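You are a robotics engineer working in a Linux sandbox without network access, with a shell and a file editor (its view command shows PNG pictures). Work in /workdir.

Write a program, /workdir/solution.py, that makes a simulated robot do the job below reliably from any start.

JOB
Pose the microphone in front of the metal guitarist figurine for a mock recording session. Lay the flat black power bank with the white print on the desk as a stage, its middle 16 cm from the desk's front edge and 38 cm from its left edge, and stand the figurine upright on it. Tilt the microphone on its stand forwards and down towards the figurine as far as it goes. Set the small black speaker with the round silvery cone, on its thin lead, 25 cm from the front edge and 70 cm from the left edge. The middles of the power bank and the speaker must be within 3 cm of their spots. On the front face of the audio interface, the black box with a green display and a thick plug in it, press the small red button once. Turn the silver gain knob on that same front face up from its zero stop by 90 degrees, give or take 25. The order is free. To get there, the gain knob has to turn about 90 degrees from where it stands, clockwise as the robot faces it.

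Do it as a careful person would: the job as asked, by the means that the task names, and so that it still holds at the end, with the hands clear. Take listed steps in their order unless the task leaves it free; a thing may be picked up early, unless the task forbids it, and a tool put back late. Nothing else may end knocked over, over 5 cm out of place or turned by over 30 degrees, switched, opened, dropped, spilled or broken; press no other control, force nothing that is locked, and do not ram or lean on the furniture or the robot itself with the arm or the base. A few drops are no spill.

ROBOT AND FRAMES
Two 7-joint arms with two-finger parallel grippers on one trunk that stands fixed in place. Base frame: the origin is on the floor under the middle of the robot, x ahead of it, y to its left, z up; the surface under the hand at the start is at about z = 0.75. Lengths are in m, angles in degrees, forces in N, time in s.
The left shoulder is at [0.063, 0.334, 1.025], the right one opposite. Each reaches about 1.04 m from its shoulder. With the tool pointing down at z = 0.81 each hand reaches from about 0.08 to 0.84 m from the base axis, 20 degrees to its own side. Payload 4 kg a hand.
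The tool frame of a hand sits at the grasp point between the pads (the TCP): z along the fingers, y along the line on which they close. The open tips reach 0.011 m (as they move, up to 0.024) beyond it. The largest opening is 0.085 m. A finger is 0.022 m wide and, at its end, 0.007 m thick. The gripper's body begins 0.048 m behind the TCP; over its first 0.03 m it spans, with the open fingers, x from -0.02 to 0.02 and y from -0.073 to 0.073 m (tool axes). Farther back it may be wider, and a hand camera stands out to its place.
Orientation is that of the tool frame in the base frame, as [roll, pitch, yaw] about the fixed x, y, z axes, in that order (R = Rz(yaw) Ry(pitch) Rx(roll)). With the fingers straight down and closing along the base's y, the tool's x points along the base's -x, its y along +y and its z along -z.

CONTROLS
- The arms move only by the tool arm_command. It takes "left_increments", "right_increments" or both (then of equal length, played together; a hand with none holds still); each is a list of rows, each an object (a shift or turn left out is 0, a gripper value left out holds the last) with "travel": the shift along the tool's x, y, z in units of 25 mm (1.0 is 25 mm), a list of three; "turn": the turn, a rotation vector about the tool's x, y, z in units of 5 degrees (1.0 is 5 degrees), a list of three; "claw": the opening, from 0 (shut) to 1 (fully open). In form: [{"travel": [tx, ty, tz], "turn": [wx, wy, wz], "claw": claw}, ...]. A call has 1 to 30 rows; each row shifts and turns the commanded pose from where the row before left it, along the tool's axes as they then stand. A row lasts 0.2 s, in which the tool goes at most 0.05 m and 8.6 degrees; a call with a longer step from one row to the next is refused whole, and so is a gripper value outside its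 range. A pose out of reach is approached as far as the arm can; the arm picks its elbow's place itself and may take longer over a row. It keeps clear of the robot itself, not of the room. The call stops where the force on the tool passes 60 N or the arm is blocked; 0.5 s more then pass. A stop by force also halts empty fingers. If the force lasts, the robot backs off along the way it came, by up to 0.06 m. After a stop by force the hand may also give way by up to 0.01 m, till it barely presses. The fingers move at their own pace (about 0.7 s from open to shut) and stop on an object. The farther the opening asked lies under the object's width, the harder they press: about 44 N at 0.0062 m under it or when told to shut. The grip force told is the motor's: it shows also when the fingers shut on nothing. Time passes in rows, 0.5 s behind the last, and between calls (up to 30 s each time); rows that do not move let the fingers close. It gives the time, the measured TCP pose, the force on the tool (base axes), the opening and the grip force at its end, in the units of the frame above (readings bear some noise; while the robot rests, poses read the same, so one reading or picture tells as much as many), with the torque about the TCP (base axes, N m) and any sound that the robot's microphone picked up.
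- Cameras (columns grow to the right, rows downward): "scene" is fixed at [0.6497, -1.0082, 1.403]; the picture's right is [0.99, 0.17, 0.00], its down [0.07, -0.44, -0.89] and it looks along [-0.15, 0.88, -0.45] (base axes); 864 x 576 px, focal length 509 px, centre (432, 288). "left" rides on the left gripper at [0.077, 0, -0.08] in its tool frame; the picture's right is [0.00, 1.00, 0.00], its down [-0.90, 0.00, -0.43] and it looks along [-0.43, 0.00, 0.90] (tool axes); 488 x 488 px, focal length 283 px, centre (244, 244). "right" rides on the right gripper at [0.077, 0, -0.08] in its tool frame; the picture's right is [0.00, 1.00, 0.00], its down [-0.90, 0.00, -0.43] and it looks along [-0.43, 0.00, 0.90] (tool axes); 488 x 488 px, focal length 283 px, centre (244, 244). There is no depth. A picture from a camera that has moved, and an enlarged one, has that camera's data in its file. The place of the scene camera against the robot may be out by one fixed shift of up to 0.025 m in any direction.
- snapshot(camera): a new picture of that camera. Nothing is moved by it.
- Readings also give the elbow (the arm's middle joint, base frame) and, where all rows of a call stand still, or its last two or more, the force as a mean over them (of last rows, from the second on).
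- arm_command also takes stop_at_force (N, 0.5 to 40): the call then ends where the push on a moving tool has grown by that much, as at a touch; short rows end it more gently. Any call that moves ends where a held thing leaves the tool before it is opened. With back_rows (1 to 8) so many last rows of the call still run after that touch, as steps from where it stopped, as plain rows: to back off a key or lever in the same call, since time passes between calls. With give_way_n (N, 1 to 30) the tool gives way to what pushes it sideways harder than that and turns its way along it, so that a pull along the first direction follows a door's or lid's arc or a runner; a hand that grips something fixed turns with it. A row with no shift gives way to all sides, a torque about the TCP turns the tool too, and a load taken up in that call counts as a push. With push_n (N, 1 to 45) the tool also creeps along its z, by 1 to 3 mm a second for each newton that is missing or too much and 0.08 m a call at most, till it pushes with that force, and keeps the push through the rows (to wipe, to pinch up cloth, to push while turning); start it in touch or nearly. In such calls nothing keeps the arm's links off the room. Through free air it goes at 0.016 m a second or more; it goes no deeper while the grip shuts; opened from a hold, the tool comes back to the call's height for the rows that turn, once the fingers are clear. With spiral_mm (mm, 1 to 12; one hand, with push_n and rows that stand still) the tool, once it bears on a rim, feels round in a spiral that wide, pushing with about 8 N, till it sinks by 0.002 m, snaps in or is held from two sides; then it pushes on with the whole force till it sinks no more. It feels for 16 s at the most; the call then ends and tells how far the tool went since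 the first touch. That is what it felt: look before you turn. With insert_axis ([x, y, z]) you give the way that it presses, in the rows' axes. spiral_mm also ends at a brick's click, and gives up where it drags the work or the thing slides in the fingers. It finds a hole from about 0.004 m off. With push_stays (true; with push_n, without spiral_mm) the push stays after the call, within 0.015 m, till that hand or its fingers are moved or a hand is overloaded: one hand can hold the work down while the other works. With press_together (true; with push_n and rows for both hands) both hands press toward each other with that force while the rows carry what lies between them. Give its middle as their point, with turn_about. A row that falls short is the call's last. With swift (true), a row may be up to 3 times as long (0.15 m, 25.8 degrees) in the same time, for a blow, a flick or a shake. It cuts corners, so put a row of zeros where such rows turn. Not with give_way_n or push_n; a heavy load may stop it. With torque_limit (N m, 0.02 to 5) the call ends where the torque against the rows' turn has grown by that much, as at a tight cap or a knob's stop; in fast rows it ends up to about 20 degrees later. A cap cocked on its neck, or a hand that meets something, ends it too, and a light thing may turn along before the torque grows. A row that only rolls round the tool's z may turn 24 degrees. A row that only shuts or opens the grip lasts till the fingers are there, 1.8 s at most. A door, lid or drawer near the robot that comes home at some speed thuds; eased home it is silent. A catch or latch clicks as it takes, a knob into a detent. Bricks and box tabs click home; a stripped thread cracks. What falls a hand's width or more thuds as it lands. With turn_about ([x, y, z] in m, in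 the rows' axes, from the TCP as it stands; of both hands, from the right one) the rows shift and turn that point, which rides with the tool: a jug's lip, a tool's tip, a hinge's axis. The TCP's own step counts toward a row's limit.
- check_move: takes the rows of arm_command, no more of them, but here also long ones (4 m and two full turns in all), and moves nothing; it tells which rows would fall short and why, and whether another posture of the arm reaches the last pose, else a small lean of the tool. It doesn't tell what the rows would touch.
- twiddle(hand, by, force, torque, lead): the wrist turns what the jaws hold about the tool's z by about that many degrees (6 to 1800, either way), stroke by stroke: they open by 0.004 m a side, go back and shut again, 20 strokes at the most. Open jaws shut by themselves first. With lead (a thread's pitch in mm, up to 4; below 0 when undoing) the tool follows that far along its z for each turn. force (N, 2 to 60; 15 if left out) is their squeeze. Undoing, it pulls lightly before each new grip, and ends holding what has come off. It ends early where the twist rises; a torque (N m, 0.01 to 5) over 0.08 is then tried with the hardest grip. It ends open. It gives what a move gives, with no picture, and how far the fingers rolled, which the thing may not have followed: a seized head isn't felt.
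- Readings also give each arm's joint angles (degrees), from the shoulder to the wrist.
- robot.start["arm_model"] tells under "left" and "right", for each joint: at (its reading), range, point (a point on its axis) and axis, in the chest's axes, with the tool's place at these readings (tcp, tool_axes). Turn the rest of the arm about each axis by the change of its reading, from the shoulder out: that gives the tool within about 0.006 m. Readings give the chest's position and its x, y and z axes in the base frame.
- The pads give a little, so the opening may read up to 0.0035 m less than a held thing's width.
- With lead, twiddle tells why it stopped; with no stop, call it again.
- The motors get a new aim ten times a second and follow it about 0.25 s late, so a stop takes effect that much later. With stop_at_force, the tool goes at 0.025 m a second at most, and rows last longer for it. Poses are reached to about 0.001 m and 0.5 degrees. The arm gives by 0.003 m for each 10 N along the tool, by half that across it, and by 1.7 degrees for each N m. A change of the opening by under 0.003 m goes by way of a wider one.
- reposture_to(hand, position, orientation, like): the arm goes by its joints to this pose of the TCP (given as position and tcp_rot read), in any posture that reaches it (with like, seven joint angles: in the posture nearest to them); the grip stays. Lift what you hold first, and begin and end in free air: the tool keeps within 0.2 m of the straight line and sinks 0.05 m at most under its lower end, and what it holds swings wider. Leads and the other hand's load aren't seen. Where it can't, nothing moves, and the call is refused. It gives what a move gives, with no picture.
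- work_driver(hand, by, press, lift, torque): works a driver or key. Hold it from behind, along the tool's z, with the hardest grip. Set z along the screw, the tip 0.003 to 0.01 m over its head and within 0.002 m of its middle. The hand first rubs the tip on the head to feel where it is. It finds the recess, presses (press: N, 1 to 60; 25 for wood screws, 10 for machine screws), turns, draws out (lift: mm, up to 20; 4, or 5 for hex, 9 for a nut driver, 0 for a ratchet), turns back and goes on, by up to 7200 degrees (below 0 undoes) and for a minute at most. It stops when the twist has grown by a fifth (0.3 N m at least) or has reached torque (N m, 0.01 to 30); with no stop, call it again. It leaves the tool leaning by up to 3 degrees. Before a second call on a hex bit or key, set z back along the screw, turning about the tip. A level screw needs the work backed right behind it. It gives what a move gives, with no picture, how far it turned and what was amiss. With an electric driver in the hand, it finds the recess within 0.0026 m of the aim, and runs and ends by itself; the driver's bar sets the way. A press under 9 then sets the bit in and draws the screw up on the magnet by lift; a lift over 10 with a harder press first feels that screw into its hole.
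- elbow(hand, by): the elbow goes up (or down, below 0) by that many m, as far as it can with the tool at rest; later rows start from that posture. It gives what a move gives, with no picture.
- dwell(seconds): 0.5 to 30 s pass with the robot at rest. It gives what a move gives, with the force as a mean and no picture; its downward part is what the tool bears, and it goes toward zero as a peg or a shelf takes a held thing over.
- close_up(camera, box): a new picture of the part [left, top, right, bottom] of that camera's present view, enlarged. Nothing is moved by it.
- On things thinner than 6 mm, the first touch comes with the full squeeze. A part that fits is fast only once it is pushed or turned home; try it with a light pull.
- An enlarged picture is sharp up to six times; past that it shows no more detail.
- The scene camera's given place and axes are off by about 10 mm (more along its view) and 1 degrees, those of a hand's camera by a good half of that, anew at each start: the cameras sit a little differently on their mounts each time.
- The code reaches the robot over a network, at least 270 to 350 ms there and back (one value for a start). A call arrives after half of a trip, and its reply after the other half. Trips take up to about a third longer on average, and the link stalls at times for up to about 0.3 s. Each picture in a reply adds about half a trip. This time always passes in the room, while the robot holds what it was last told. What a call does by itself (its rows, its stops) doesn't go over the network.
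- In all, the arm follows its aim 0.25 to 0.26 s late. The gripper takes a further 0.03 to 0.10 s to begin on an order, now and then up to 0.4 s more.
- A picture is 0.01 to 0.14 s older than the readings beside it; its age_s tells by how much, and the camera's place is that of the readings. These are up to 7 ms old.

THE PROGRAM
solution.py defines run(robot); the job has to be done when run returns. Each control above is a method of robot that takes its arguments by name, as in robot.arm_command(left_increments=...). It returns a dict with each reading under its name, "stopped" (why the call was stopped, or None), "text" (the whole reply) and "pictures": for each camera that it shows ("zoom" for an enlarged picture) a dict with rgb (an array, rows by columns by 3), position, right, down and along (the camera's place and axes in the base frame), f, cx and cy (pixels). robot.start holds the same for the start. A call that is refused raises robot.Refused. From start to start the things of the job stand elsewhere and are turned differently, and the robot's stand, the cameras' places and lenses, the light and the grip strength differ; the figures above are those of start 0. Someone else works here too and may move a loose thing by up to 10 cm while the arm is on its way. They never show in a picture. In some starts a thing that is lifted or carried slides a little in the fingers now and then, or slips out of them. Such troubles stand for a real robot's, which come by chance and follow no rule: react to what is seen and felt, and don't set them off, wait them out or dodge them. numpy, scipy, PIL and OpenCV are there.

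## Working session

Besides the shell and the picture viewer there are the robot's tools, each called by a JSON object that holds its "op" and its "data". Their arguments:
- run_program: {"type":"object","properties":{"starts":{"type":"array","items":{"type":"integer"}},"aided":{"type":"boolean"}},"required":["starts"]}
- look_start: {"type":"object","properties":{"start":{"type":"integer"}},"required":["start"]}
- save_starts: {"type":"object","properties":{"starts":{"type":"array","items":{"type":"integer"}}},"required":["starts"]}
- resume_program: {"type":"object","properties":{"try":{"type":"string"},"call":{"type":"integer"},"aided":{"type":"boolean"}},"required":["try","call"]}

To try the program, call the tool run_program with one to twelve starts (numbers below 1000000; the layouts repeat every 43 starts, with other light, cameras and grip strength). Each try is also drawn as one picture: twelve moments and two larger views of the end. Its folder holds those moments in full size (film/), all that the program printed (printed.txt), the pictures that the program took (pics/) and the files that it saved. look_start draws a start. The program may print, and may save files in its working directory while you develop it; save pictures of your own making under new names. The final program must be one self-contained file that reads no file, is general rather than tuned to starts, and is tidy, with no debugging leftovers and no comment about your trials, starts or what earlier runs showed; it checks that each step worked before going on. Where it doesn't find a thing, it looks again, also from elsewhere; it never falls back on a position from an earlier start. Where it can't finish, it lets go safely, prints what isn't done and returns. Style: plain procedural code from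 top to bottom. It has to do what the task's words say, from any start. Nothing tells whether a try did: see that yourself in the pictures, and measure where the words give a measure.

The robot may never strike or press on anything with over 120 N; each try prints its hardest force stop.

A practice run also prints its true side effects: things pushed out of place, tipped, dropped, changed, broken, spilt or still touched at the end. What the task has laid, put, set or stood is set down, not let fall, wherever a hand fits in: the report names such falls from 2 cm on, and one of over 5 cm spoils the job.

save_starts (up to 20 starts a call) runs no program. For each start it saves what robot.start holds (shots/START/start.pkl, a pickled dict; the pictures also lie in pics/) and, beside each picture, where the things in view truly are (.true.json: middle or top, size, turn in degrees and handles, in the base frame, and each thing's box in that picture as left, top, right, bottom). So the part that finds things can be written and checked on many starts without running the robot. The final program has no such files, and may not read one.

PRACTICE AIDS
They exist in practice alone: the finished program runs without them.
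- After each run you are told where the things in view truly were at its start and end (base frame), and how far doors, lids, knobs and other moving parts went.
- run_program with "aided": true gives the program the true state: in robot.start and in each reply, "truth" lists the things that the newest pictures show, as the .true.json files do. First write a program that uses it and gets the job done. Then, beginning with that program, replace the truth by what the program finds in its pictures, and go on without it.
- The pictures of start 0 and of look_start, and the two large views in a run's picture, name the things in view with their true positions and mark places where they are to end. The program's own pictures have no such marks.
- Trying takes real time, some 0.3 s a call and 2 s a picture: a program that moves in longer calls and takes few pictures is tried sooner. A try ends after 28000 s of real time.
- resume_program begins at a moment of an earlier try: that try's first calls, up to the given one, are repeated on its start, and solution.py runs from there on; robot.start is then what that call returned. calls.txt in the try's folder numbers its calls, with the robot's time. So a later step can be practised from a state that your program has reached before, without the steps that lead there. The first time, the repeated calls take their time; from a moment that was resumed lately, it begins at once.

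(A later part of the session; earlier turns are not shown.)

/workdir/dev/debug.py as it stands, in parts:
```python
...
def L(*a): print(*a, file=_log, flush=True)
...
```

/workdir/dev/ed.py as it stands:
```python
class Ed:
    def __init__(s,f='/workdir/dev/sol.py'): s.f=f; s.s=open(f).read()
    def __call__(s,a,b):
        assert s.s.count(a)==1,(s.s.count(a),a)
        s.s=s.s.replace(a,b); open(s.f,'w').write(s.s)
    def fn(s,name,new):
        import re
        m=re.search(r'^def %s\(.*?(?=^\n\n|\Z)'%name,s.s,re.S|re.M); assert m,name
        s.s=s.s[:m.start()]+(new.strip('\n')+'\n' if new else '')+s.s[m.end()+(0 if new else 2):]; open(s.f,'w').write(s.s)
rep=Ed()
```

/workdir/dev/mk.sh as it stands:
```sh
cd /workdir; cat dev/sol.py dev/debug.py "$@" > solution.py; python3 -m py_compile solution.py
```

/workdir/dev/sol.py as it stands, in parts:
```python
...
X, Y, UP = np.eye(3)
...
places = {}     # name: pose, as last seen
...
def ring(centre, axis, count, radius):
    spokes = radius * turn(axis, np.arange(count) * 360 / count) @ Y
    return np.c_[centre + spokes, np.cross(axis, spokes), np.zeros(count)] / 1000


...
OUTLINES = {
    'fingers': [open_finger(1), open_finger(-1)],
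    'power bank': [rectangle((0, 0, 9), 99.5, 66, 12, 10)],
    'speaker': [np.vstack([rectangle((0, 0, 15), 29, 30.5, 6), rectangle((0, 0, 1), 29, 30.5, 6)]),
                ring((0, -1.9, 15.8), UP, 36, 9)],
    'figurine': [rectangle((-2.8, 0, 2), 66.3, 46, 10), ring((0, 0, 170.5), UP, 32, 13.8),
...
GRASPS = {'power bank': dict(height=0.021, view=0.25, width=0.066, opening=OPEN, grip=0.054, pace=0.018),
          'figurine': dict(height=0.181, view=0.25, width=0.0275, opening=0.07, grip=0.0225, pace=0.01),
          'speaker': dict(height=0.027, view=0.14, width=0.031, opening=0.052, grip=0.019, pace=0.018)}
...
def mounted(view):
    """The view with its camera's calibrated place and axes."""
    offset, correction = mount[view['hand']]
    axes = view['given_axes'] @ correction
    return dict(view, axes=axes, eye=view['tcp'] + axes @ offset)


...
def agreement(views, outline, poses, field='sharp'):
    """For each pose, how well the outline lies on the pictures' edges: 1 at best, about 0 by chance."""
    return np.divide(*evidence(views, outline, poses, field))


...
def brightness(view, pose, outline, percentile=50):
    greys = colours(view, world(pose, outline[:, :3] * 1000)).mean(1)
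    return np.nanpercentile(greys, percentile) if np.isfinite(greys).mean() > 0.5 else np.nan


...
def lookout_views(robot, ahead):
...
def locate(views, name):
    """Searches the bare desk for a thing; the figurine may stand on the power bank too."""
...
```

```bash
cd /workdir/dev; python3 - <<'E'
from ed import rep
rep("    for ahead in (0, 1):\n","    for ahead in (0, 1, -1):\n")
rep("'speaker': (0.08, 0.65)","'speaker': (0.08, 0.5)")
rep('''        cone, case = ring((0, -1.9, 16), UP, 8, 4), ring((0, -1.9, 16), UP, 16, 12)
        return brightness(view, pose, cone) > 1.8 * brightness(view, pose, case)
''','''        cone, case = [brightness(view, pose, ring((0, -1.9, 16), UP, 16, radius)) for radius in (4, 12)]
        clearly_round = agreement([view], OUTLINES[name][1], pose)[0] > 0.7
        return cone > 1.8 * case and (cone > 180 or clearly_round)
''')
rep('"""Whether the colours suit the thing."""','"""Whether the picture shows what marks the thing out: a dark top, a silvery cone, a green display."""')
E
cat > xs4.py <<'E'

_gb = get_bearings
def get_bearings(robot):
    _gb(robot)
    V = [mounted(v) for v in lookout_views(robot, 1) + lookout_views(robot, -1)]
    for n in GRASPS:
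        places[n] = locate(V, n); L('NEAR', n, places[n])
E
cd /workdir; sh dev/mk.sh dev/xs4.py
```

```text
(no output)
```

{"op": "run_program", "data": {"starts": [39,40,42,76,75,57], "aided": true}}

```text
start 39: the program ran to its end; ended at 529 s after 260 calls; force stops 0; side effects: none; picture: runs/034_start39/film.png
truly, at the start (base frame, m): power bank middle [0.448, 0.079, 0.76], turned -90.0 degrees; desk front strip top [0.455, -0.3, 0.75], turned -90.0 degrees; guitarist figurine middle [0.453, -0.036, 0.839], turned -11.0 degrees; microphone middle [0.856, 0.195, 1.135], turned to -20.0 degrees (shut -25.0, open 25.0); gain knob middle [0.941, -0.103, 0.774], turned to 0.0 degrees (shut 0.0, open 270.0); small speaker middle [0.673, -0.432, 0.758], turned -166.0 degrees
truly, at the end (base frame, m): power bank middle [0.47, 0.18, 0.76], turned 180.0 degrees; desk front strip top [0.455, -0.3, 0.75], turned -90.0 degrees; guitarist figurine middle [0.475, 0.19, 0.859], turned 64.0 degrees; microphone middle [0.808, 0.18, 1.103], turned to 25.0 degrees (shut -25.0, open 25.0); phantom power button middle [0.948, -0.123, 0.774], slid to -0.0 (shut 0.0, open 0.003); gain knob middle [0.94, -0.102, 0.774], turned to 91.7 degrees (shut 0.0, open 270.0); small speaker middle [0.56, -0.14, 0.758], turned -167.0 degrees; stubby screwdriver middle [0.65, -0.51, 0.766], turned 20.0 degrees; white wiring sheet middle [0.72, 0.288, 0.814], its own corners [[0.613, 0.358, 0.82], [0.69, 0.168, 0.78], [0.828, 0.22, 0.798], [0.749, 0.409, 0.846]], 100% lying open; white test notes sheet middle [0.696, 0.246, 0.802], its own corners [[0.59, 0.318, 0.806], [0.665, 0.124, 0.778], [0.803, 0.176, 0.785], [0.727, 0.366, 0.836]], 100% lying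 open; space key middle [0.779, -0.403, 0.775], slid to -0.0 (shut 0.0, open 0.004); left alt key middle [0.77, -0.332, 0.775], slid to -0.0 (shut 0.0, open 0.004); system key middle [0.767, -0.309, 0.775], slid to -0.0 (shut 0.0, open 0.004); red tin lid middle [0.704, 0.267, 0.77], turned -72.0 degrees; left control key middle [0.765, -0.285, 0.775], slid to -0.0 (shut 0.0, open 0.004); c key middle [0.793, -0.361, 0.775], slid to -0.0 (shut 0.0, open 0.004)
truly, parts that move: microphone turns from -25 (shut) to 25 (open) degrees: -20 at the start, -20 to 25 on the way, 25 at the end; gain knob turns from 0 (shut) to 270 (open) degrees: 0 at the start, 0 to 91.7 on the way, 91.7 at the end; head thumb screw turns from 0 (shut) to 180 (open) degrees: 0 at the start, 0 to 0 on the way, 0 at the end; mute button slides from 0 (shut) to 3 (open) mm: -0 at the start, -0 to -0 on the way, -0 at the end; microphone pole slides from 0 (shut) to 60 (open) mm: -0 at the start, -0 to -0 on the way, -0 at the end; space key slides from 0 (shut) to 4 (open) mm: -0 at the start, -0 to -0 on the way, -0 at the end; left alt key slides from 0 (shut) to 4 (open) mm: -0 at the start, -0 to -0 on the way, -0 at the end; system key slides from 0 (shut) to 4 (open) mm: -0 at the start, -0 to -0 on the way, -0 at the end
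The job is done.

start 40: the program ran to its end; ended at 413 s after 216 calls; force stops 0; side effects: none; picture: runs/034_start40/film.png
truly, at the start (base frame, m): power bank middle [0.309, 0.109, 0.76], turned -90.0 degrees; desk front strip top [0.355, -0.3, 0.75], turned -90.0 degrees; guitarist figurine middle [0.336, -0.043, 0.839], turned -141.0 degrees; microphone middle [0.756, 0.195, 1.135], turned to -20.0 degrees (shut -25.0, open 25.0); gain knob middle [0.841, -0.103, 0.774], turned to 0.0 degrees (shut 0.0, open 270.0); small speaker middle [0.49, -0.186, 0.758], turned 161.0 degrees
truly, at the end (base frame, m): power bank middle [0.381, 0.178, 0.76], turned -85.0 degrees; desk front strip top [0.355, -0.3, 0.75], turned -90.0 degrees; guitarist figurine middle [0.388, 0.175, 0.859], turned -19.0 degrees; microphone middle [0.708, 0.18, 1.103], turned to 25.0 degrees (shut -25.0, open 25.0); phantom power button middle [0.848, -0.124, 0.774], slid to -0.0 (shut 0.0, open 0.003); gain knob middle [0.84, -0.103, 0.774], turned to 80.4 degrees (shut 0.0, open 270.0); small speaker middle [0.459, -0.134, 0.758], turned 161.0 degrees; microphone lead middle [0.764, 0.242, 0.968]; head thumb screw middle [0.772, 0.178, 1.03], turned to 0.0 degrees (shut 0.0, open 180.0); white wiring sheet middle [0.62, 0.288, 0.814], its own corners [[0.513, 0.358, 0.82], [0.59, 0.168, 0.78], [0.728, 0.22, 0.798], [0.649, 0.409, 0.846]], 100% lying open; white test notes sheet middle [0.596, 0.246, 0.802], its own corners [[0.49, 0.318, 0.806], [0.565, 0.124, 0.778], [0.703, 0.176, 0.785], [0.627, 0.366, 0.836]], 100% lying open; microphone pole middle [0.769, 0.2, 0.952], slid to -0.0 (shut 0.0, open 0.06); space key middle [0.679, -0.403, 0.775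], slid to -0.0 (shut 0.0, open 0.004); left alt key middle [0.67, -0.332, 0.775], slid to -0.0 (shut 0.0, open 0.004); orange paper sheet middle [0.688, 0.301, 0.819], its own corners [[0.579, 0.367, 0.834], [0.661, 0.18, 0.785], [0.798, 0.235, 0.803], [0.715, 0.422, 0.85]], 100% lying open; v key middle [0.695, -0.379, 0.775], slid to -0.0 (shut 0.0, open 0.004)
truly, parts that move: microphone turns from -25 (shut) to 25 (open) degrees: -20 at the start, -20 to 25 on the way, 25 at the end; gain knob turns from 0 (shut) to 270 (open) degrees: 0 at the start, 0 to 80.5 on the way, 80.4 at the end; head thumb screw turns from 0 (shut) to 180 (open) degrees: 0 at the start, 0 to 0 on the way, 0 at the end; microphone pole slides from 0 (shut) to 60 (open) mm: -0 at the start, -0 to -0 on the way, -0 at the end; mute button slides from 0 (shut) to 3 (open) mm: -0 at the start, -0 to -0 on the way, -0 at the end; space key slides from 0 (shut) to 4 (open) mm: -0 at the start, -0 to -0 on the way, -0 at the end; left alt key slides from 0 (shut) to 4 (open) mm: -0 at the start, -0 to -0 on the way, -0 at the end; c key slides from 0 (shut) to 4 (open) mm: -0 at the start, -0 to -0 on the way, -0 at the end
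Trouble in arrange things: the power bank is not where it was
The job is done.

start 42: the program ran to its end; ended at 1168 s after 441 calls; force stops 0; side effects: figurine tipped; picture: runs/034_start42/film.png
truly, at the start (base frame, m): power bank middle [0.445, -0.003, 0.76], turned -90.0 degrees; desk front strip top [0.455, -0.3, 0.75], turned -90.0 degrees; guitarist figurine middle [0.452, -0.132, 0.839], turned 121.0 degrees; microphone middle [0.856, 0.195, 1.135], turned to -20.0 degrees (shut -25.0, open 25.0); gain knob middle [0.941, -0.103, 0.774], turned to 0.0 degrees (shut 0.0, open 270.0); small speaker middle [0.695, -0.386, 0.758], turned 12.0 degrees
truly, at the end (base frame, m): power bank middle [0.47, 0.183, 0.76], turned 180.0 degrees; desk front strip top [0.455, -0.3, 0.75], turned -90.0 degrees; guitarist figurine middle [0.399, -0.019, 0.79], turned 174.0 degrees; microphone middle [0.808, 0.18, 1.103], turned to 25.0 degrees (shut -25.0, open 25.0); phantom power button middle [0.949, -0.124, 0.774], slid to -0.0 (shut 0.0, open 0.003); gain knob middle [0.941, -0.103, 0.774], turned to 86.8 degrees (shut 0.0, open 270.0); small speaker middle [0.562, -0.136, 0.758], turned 12.0 degrees; speaker lead middle [0.576, -0.192, 0.752]; stubby screwdriver middle [0.65, -0.51, 0.766], turned 20.0 degrees; white wiring sheet middle [0.72, 0.288, 0.814], its own corners [[0.613, 0.358, 0.82], [0.69, 0.168, 0.78], [0.828, 0.22, 0.798], [0.749, 0.409, 0.846]], 100% lying open; white test notes sheet middle [0.696, 0.246, 0.802], its own corners [[0.59, 0.318, 0.806], [0.665, 0.124, 0.778], [0.803, 0.176, 0.785], [0.727, 0.366, 0.836]], 100% lying open; system key middle [0.767, -0.309, 0.775], slid to -0.0 (shut 0.0,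 open 0.004); left alt key middle [0.77, -0.332, 0.775], slid to -0.0 (shut 0.0, open 0.004); left control key middle [0.765, -0.285, 0.775], slid to -0.0 (shut 0.0, open 0.004); space key middle [0.779, -0.403, 0.775], slid to -0.0 (shut 0.0, open 0.004); z key middle [0.788, -0.323, 0.775], slid to -0.0 (shut 0.0, open 0.004)
truly, parts that move: microphone turns from -25 (shut) to 25 (open) degrees: -20 at the start, -20 to 25 on the way, 25 at the end; gain knob turns from 0 (shut) to 270 (open) degrees: 0 at the start, 0 to 87 on the way, 86.8 at the end; mute button slides from 0 (shut) to 3 (open) mm: -0 at the start, -0 to -0 on the way, -0 at the end; microphone pole slides from 0 (shut) to 60 (open) mm: -0 at the start, -0 to -0 on the way, -0 at the end; space key slides from 0 (shut) to 4 (open) mm: -0 at the start, -0 to -0 on the way, -0 at the end; left alt key slides from 0 (shut) to 4 (open) mm: -0 at the start, -0 to -0 on the way, -0 at the end; system key slides from 0 (shut) to 4 (open) mm: -0 at the start, -0 to -0 on the way, -0 at the end; left control key slides from 0 (shut) to 4 (open) mm: -0 at the start, -0 to -0 on the way, -0 at the end
Trouble in arrange things: stopped in row 28 (left hand): the held thing left the tool; the commanded pose is now the measured one
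Trouble in arrange things: not seen in place: figurine
Trouble in arrange things: not seen in place: figurine
Trouble in arrange things: not seen in place: figurine
Trouble in arrange things: not seen in place: figurine
Trouble in arrange things: not seen in place: figurine
Trouble in arrange things: not seen in place: figurine
Trouble in arrange things: not seen in place: figurine
Trouble in arrange things: not seen in place: figurine
Trouble in arrange things: not seen in place: figurine
Not done: arrange things: not seen in place: figurine

start 76: the program ran to its end; ended at 480 s after 239 calls; force stops 0; side effects: none; picture: runs/034_start76/film.png
truly, at the start (base frame, m): power bank middle [0.308, 0.087, 0.76], turned -90.0 degrees; desk front strip top [0.355, -0.25, 0.75], turned -90.0 degrees; guitarist figurine middle [0.259, -0.028, 0.839], turned 149.0 degrees; microphone middle [0.756, 0.245, 1.135], turned to -20.0 degrees (shut -25.0, open 25.0); gain knob middle [0.841, -0.053, 0.774], turned to 0.0 degrees (shut 0.0, open 270.0); small speaker middle [0.605, -0.281, 0.758], turned 180.0 degrees
truly, at the end (base frame, m): power bank middle [0.371, 0.236, 0.76], turned 179.0 degrees; desk front strip top [0.355, -0.25, 0.75], turned -90.0 degrees; guitarist figurine middle [0.376, 0.245, 0.859], turned 63.0 degrees; microphone middle [0.708, 0.23, 1.103], turned to 25.0 degrees (shut -25.0, open 25.0); phantom power button middle [0.85, -0.074, 0.774], slid to -0.0 (shut 0.0, open 0.003); gain knob middle [0.842, -0.053, 0.774], turned to 89.9 degrees (shut 0.0, open 270.0); small speaker middle [0.459, -0.084, 0.758], turned -180.0 degrees; head thumb screw middle [0.772, 0.228, 1.03], turned to 0.0 degrees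 (shut 0.0, open 180.0); microphone lead middle [0.764, 0.292, 0.968]; white wiring sheet middle [0.62, 0.338, 0.814], its own corners [[0.513, 0.408, 0.82], [0.59, 0.218, 0.78], [0.728, 0.27, 0.798], [0.649, 0.459, 0.846]], 100% lying open; white test notes sheet middle [0.596, 0.296, 0.802], its own corners [[0.49, 0.368, 0.806], [0.565, 0.174, 0.778], [0.703, 0.226, 0.785], [0.627, 0.416, 0.836]], 100% lying open; microphone pole middle [0.769, 0.25, 0.952], slid to -0.0 (shut 0.0, open 0.06); mute box lead middle [0.643, 0.217, 0.816]; stubby screwdriver middle [0.55, -0.46, 0.766], turned 20.0 degrees; orange paper sheet middle [0.688, 0.351, 0.819], its own corners [[0.579, 0.417, 0.834], [0.661, 0.23, 0.785], [0.798, 0.285, 0.803], [0.715, 0.472, 0.85]], 100% lying open; red tin lid middle [0.604, 0.317, 0.77], turned -72.0 degrees
truly, parts that move: microphone turns from -25 (shut) to 25 (open) degrees: -20 at the start, -20 to 25 on the way, 25 at the end; gain knob turns from 0 (shut) to 270 (open) degrees: 0 at the start, 0 to 89.9 on the way, 89.9 at the end; head thumb screw turns from 0 (shut) to 180 (open) degrees: 0 at the start, 0 to 0 on the way, 0 at the end; microphone pole slides from 0 (shut) to 60 (open) mm: -0 at the start, -0 to -0 on the way, -0 at the end; mute button slides from 0 (shut) to 3 (open) mm: -0 at the start, -0 to -0 on the way, -0 at the end; space key slides from 0 (shut) to 4 (open) mm: -0 at the start, -0 to -0 on the way, -0 at the end; phantom power button slides from 0 (shut) to 3 (open) mm: -0 at the start, -0 to 3 on the way, -0 at the end; right alt key slides from 0 (shut) to 4 (open) mm: -0 at the start, -0 to -0 on the way, -0 at the end
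The job is done.

start 75: the program ran to its end; ended at 521 s after 260 calls; force stops 0; side effects: none; picture: runs/034_start75/film.png
truly, at the start (base frame, m): power bank middle [0.35, 0.088, 0.76], turned -90.0 degrees; desk front strip top [0.405, -0.25, 0.75], turned -90.0 degrees; guitarist figurine middle [0.332, -0.021, 0.839], turned -25.0 degrees; microphone middle [0.806, 0.245, 1.135], turned to -20.0 degrees (shut -25.0, open 25.0); gain knob middle [0.891, -0.053, 0.774], turned to 0.0 degrees (shut 0.0, open 270.0); small speaker middle [0.661, -0.29, 0.758], turned 103.0 degrees
truly, at the end (base frame, m): power bank middle [0.421, 0.233, 0.76], turned -180.0 degrees; desk front strip top [0.405, -0.25, 0.75], turned -90.0 degrees; guitarist figurine middle [0.424, 0.242, 0.859], turned 66.0 degrees; microphone middle [0.758, 0.23, 1.103], turned to 25.0 degrees (shut -25.0, open 25.0); phantom power button middle [0.898, -0.074, 0.774], slid to -0.0 (shut 0.0, open 0.003); gain knob middle [0.89, -0.053, 0.774], turned to 88.9 degrees (shut 0.0, open 270.0); small speaker middle [0.511, -0.085, 0.758], turned 103.0 degrees; stubby screwdriver middle [0.6, -0.46, 0.766], turned 20.0 degrees; white test notes sheet middle [0.646, 0.296, 0.802], its own corners [[0.54, 0.368, 0.806], [0.615, 0.174, 0.778], [0.753, 0.226, 0.785], [0.677, 0.416, 0.836]], 100% lying open; white wiring sheet middle [0.67, 0.338, 0.814], its own corners [[0.563, 0.408, 0.82], [0.64, 0.218, 0.78], [0.778, 0.27, 0.798], [0.699, 0.459, 0.846]], 100% lying open; head thumb screw middle [0.822, 0.228, 1.03], turned to 0.0 degrees (shut 0.0, open 180.0); microphone lead middle [0.814, 0.292, 0.968]; space key middle [0.729, -0.353, 0.775], slid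 to -0.0 (shut 0.0, open 0.004); microphone pole middle [0.819, 0.25, 0.952], slid to -0.0 (shut 0.0, open 0.06); right alt key middle [0.738, -0.424, 0.775], slid to -0.0 (shut 0.0, open 0.004); mute box lead middle [0.693, 0.217, 0.816]
truly, parts that move: microphone turns from -25 (shut) to 25 (open) degrees: -20 at the start, -20 to 25 on the way, 25 at the end; gain knob turns from 0 (shut) to 270 (open) degrees: 0 at the start, 0 to 88.9 on the way, 88.9 at the end; head thumb screw turns from 0 (shut) to 180 (open) degrees: 0 at the start, 0 to 0 on the way, 0 at the end; microphone pole slides from 0 (shut) to 60 (open) mm: -0 at the start, -0 to -0 on the way, -0 at the end; mute button slides from 0 (shut) to 3 (open) mm: -0 at the start, -0 to -0 on the way, -0 at the end; space key slides from 0 (shut) to 4 (open) mm: -0 at the start, -0 to -0 on the way, -0 at the end; right alt key slides from 0 (shut) to 4 (open) mm: -0 at the start, -0 to -0 on the way, -0 at the end; function key slides from 0 (shut) to 4 (open) mm: -0 at the start, -0 to -0 on the way, -0 at the end
The job is done.

start 57: the program ran to its end; ended at 448 s after 228 calls; force stops 0; side effects: none; picture: runs/034_start57/film.png
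truly, at the start (base frame, m): power bank middle [0.368, 0.189, 0.76], turned -90.0 degrees; desk front strip top [0.405, -0.25, 0.75], turned -90.0 degrees; guitarist figurine middle [0.398, 0.019, 0.839], turned 53.0 degrees; microphone middle [0.806, 0.245, 1.135], turned to -20.0 degrees (shut -25.0, open 25.0); gain knob middle [0.891, -0.053, 0.774], turned to 0.0 degrees (shut 0.0, open 270.0); small speaker middle [0.607, -0.263, 0.758], turned -24.0 degrees
truly, at the end (base frame, m): power bank middle [0.419, 0.235, 0.76], turned -180.0 degrees; desk front strip top [0.405, -0.25, 0.75], turned -90.0 degrees; guitarist figurine middle [0.424, 0.243, 0.859], turned 64.0 degrees; microphone middle [0.758, 0.23, 1.103], turned to 25.0 degrees (shut -25.0, open 25.0); phantom power button middle [0.898, -0.074, 0.774], slid to -0.0 (shut 0.0, open 0.003); gain knob middle [0.89, -0.053, 0.774], turned to 89.7 degrees (shut 0.0, open 270.0); small speaker middle [0.511, -0.086, 0.758], turned -23.0 degrees; white test notes sheet middle [0.646, 0.296, 0.802], its own corners [[0.54, 0.368, 0.806], [0.615, 0.174, 0.778], [0.753, 0.226, 0.785], [0.677, 0.416, 0.836]], 100% lying open; white wiring sheet middle [0.67, 0.338, 0.814], its own corners [[0.563, 0.408, 0.82], [0.64, 0.218, 0.78], [0.778, 0.27, 0.798], [0.699, 0.459, 0.846]], 100% lying open; stubby screwdriver middle [0.6, -0.46, 0.766], turned 20.0 degrees; head thumb screw middle [0.822, 0.228, 1.03], turned to 0.0 degrees (shut 0.0, open 180.0); microphone lead middle [0.814, 0.292, 0.968]; microphone pole middle [0.819, 0.25, 0.952], slid to -0.0 (shut 0.0, open 0.06); mute box lead middle [0.693, 0.217, 0.816]; space key middle [0.729, -0.353, 0.775], slid to -0.0 (shut 0.0, open 0.004); red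 tin lid middle [0.654, 0.317, 0.77], turned -72.0 degrees
truly, parts that move: microphone turns from -25 (shut) to 25 (open) degrees: -20 at the start, -20 to 25 on the way, 25 at the end; gain knob turns from 0 (shut) to 270 (open) degrees: 0 at the start, 0 to 89.7 on the way, 89.7 at the end; head thumb screw turns from 0 (shut) to 180 (open) degrees: 0 at the start, 0 to 0 on the way, 0 at the end; microphone pole slides from 0 (shut) to 60 (open) mm: -0 at the start, -0 to -0 on the way, -0 at the end; mute button slides from 0 (shut) to 3 (open) mm: -0 at the start, -0 to -0 on the way, -0 at the end; space key slides from 0 (shut) to 4 (open) mm: -0 at the start, -0 to -0 on the way, -0 at the end; v key slides from 0 (shut) to 4 (open) mm: -0 at the start, -0 to -0 on the way, -0 at the end; right alt key slides from 0 (shut) to 4 (open) mm: -0 at the start, -0 to -0 on the way, -0 at the end
The job is done.
```

```bash
cd /workdir; grep -B7 -A5 'left the tool' runs/034_start42/log.txt | grep -v PIC | cut -c1-330 | sed 's/ q \[[^]]*\] e \[[^]]*\]//; s/mi-20.0//'; grep -h NEAR runs/034_start*/log.txt | grep -c None; grep -h 'lookout_views' runs/034_start39/log.txt | grep -v PIC | sed -n 9,12p | sed 's/.* q /q /' | cut -c1-70; for d in runs/027_start* runs/022_start*; do grep -A3 'left the tool' $d/log.txt | grep -o 'l \[[-0-9., ]*\] F\|g\[[^ ]*' | tr '\n' ' ' | cut -c1-400; done; ls runs/034_start42/*.pkl | sed -n 30,50p | xargs -n1 basename | tr '\n' ' '
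```

```text
   FIND figurine 1 ([0.4561, -0.1413, 0.75, -33.9942], [0.26, 0.73, 0.19]) 0.3s
71 169 pick/claw l [0.4565, -0.1417, 0.967] F [0.2, 0.9, 0.4] w 0.0706   
72 170 carry/pick l [0.4553, -0.1419, 0.9659] F [-0.5, -0.3, 1.2] w 0.0706   
73 172 carry/pick l [0.4554, -0.1421, 0.9295] F [0.6, -0.5, 0.4] w 0.0706   
74 173 pick/settle l [0.4569, -0.1413, 0.9314] F [-0.2, 0.4, -0.4] w 0.0706   
75 175 pick/claw l [0.4568, -0.1415, 0.9318] F [-0.2, -0.6, -0.9] w 0.0281   
76 176 bring/take_along l [0.4565, -0.1416, 0.9475] F [0.1, 0.3, -3.5] w 0.0281 p[0.47,0.183,0.76]180/0 g[0.452,-0.132,0.854]121/0  ga0.0 s[0.695,-0.386,0.758]12/0  
77 182 bring/take_along l [0.4672, 0.1171, 0.9677] F [0.3, -0.2, 0.2] w 0.023 p[0.47,0.183,0.76]180/0 g[0.399,-0.019,0.79]174/78  ga0.0 s[0.695,-0.386,0.758]12/0 stopped in row 28 (left hand): the held thing left the tool; the commanded pose is now the measured one 
78 184 carry/claw l [0.467, 0.1173, 0.9677] F [-0.7, -0.5, 0.3] w 0.0708   
79 185 go_home/rise l [0.4676, 0.1173, 1.001] F [-0.7, -0.1, 0.5] w 0.0708   
80 186 go_home/rise l [0.4674, 0.1175, 1.0004] F [-0.7, 0.4, 0.0] w 0.0708   
81 189 carry/go_home l [0.4671, 0.1172, 1.0005] F [-1.0, 0.4, 0.1] w 0.0708   
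82 192 go_home/go_to_lookout l [0.4821, 0.319, 1.1182] F [-0.1, -0.3, -0.2] w 0.0708   
0
q [38, 20, 18, 72, -11, 103, -21] e [0.18, 0.24, 1.42]   
q [12, 19, 27, 73, -6, 103, 14] e [0.19, 0.31, 1.42]   
q [45, 24, 22, 65, -15, 105, -26] e [0.18, -0.21, 1.41]   
q [18, 19, 30, 72, -10, 91, 11] e [0.19, -0.29, 1.42]   
l [0.421, 0.1633, 0.7901] F g[0.425,-0.132,0.839]127/0 l [0.4209, 0.163, 0.7902] F l [0.42, 0.1623, 0.8549] F l [0.4188, 0.1633, 0.9957] F l [0.4257, -0.0685, 0.9483] F g[0.423,-0.104,0.839]121/0 l [0.4251, -0.0692, 0.948] F l [0.4276, -0.0694, 1.0003] F l [0.4275, -0.0694, 0.9999] F 
l [0.3803, 0.0249, 0.7903] F g[0.365,-0.127,0.839]2/0 l [0.3804, 0.0241, 0.7901] F l [0.3821, 0.0241, 0.8544] F l [0.3815, 0.0279, 1.0] F l [0.3739, 0.1516, 0.7905] F g[0.365,-0.127,0.839]2/0 l [0.3738, 0.1508, 0.7903] F l [0.3735, 0.1509, 0.8552] F l [0.374, 0.1509, 0.9993] F 
l [0.3921, 0.0632, 0.7906] F g[0.396,-0.174,0.839]116/0 l [0.392, 0.0629, 0.7905] F l [0.3919, 0.0626, 0.8551] F l [0.3924, 0.0619, 0.9991] F l [0.4013, 0.0834, 0.7901] F g[0.396,-0.174,0.839]116/0 l [0.4012, 0.0818, 0.79] F l [0.4012, 0.0831, 0.8557] F l [0.3987, 0.0816, 1.0012] F l [0.4021, -0.1408, 0.9649] F g[0.396,-0.166,0.839]113/0 l [0.4019, -0.141, 0.9648] F l [0.402, -0.1418, 0.9999] F l 
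l [0.4344, -0.1843, 0.9648] F g[0.309,-0.168,0.763]-91/94 l [0.4344, -0.1842, 0.9649] F l [0.434, -0.185, 0.9997] F l [0.4345, -0.1846, 1.0001] F l [0.4126, 0.0951, 0.7904] F g[0.309,-0.168,0.763]-91/94 l [0.4126, 0.0946, 0.7903] F l [0.4127, 0.0934, 0.855] F l [0.4146, 0.0932, 1.0002] F 
l [0.3702, -0.0817, 0.9646] F g[0.372,-0.09,0.839]-113/0 l [0.3702, -0.0817, 0.9645] F l [0.3702, -0.0811, 1.0007] F l [0.3704, -0.0813, 0.9999] F 
088_survey-lookout_views.pkl 090_survey-lookout_views.pkl 092_survey-lookout_views.pkl 094_survey-lookout_views.pkl 096_survey-lookout_views.pkl 098_survey-lookout_views.pkl 100_survey-lookout_views.pkl 102_survey-lookout_views.pkl 104_survey-lookout_views.pkl 106_survey-lookout_views.pkl 108_survey-lookout_views.pkl 111_pick-check_place.pkl 113_pick-check_place.pkl 131_survey-lookout_views.pkl 133_survey-lookout_views.pkl 135_survey-lookout_views.pkl 137_survey-lookout_views.pkl 139_survey-lookout_views.pkl 141_survey-lookout_views.pkl 143_survey-lookout_views.pkl 145_survey-lookout_views.pkl 
```

```bash
cd /workdir; cp dev/sol.py solution.py; cp dev/sol.py dev/sol_035.py; python3 -c "import solution"; awk 'length>120{print FNR": "length}' solution.py; md5sum solution.py
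```

```text
1ee714cd44da2c675ea3581a1bd1861f  solution.py
```

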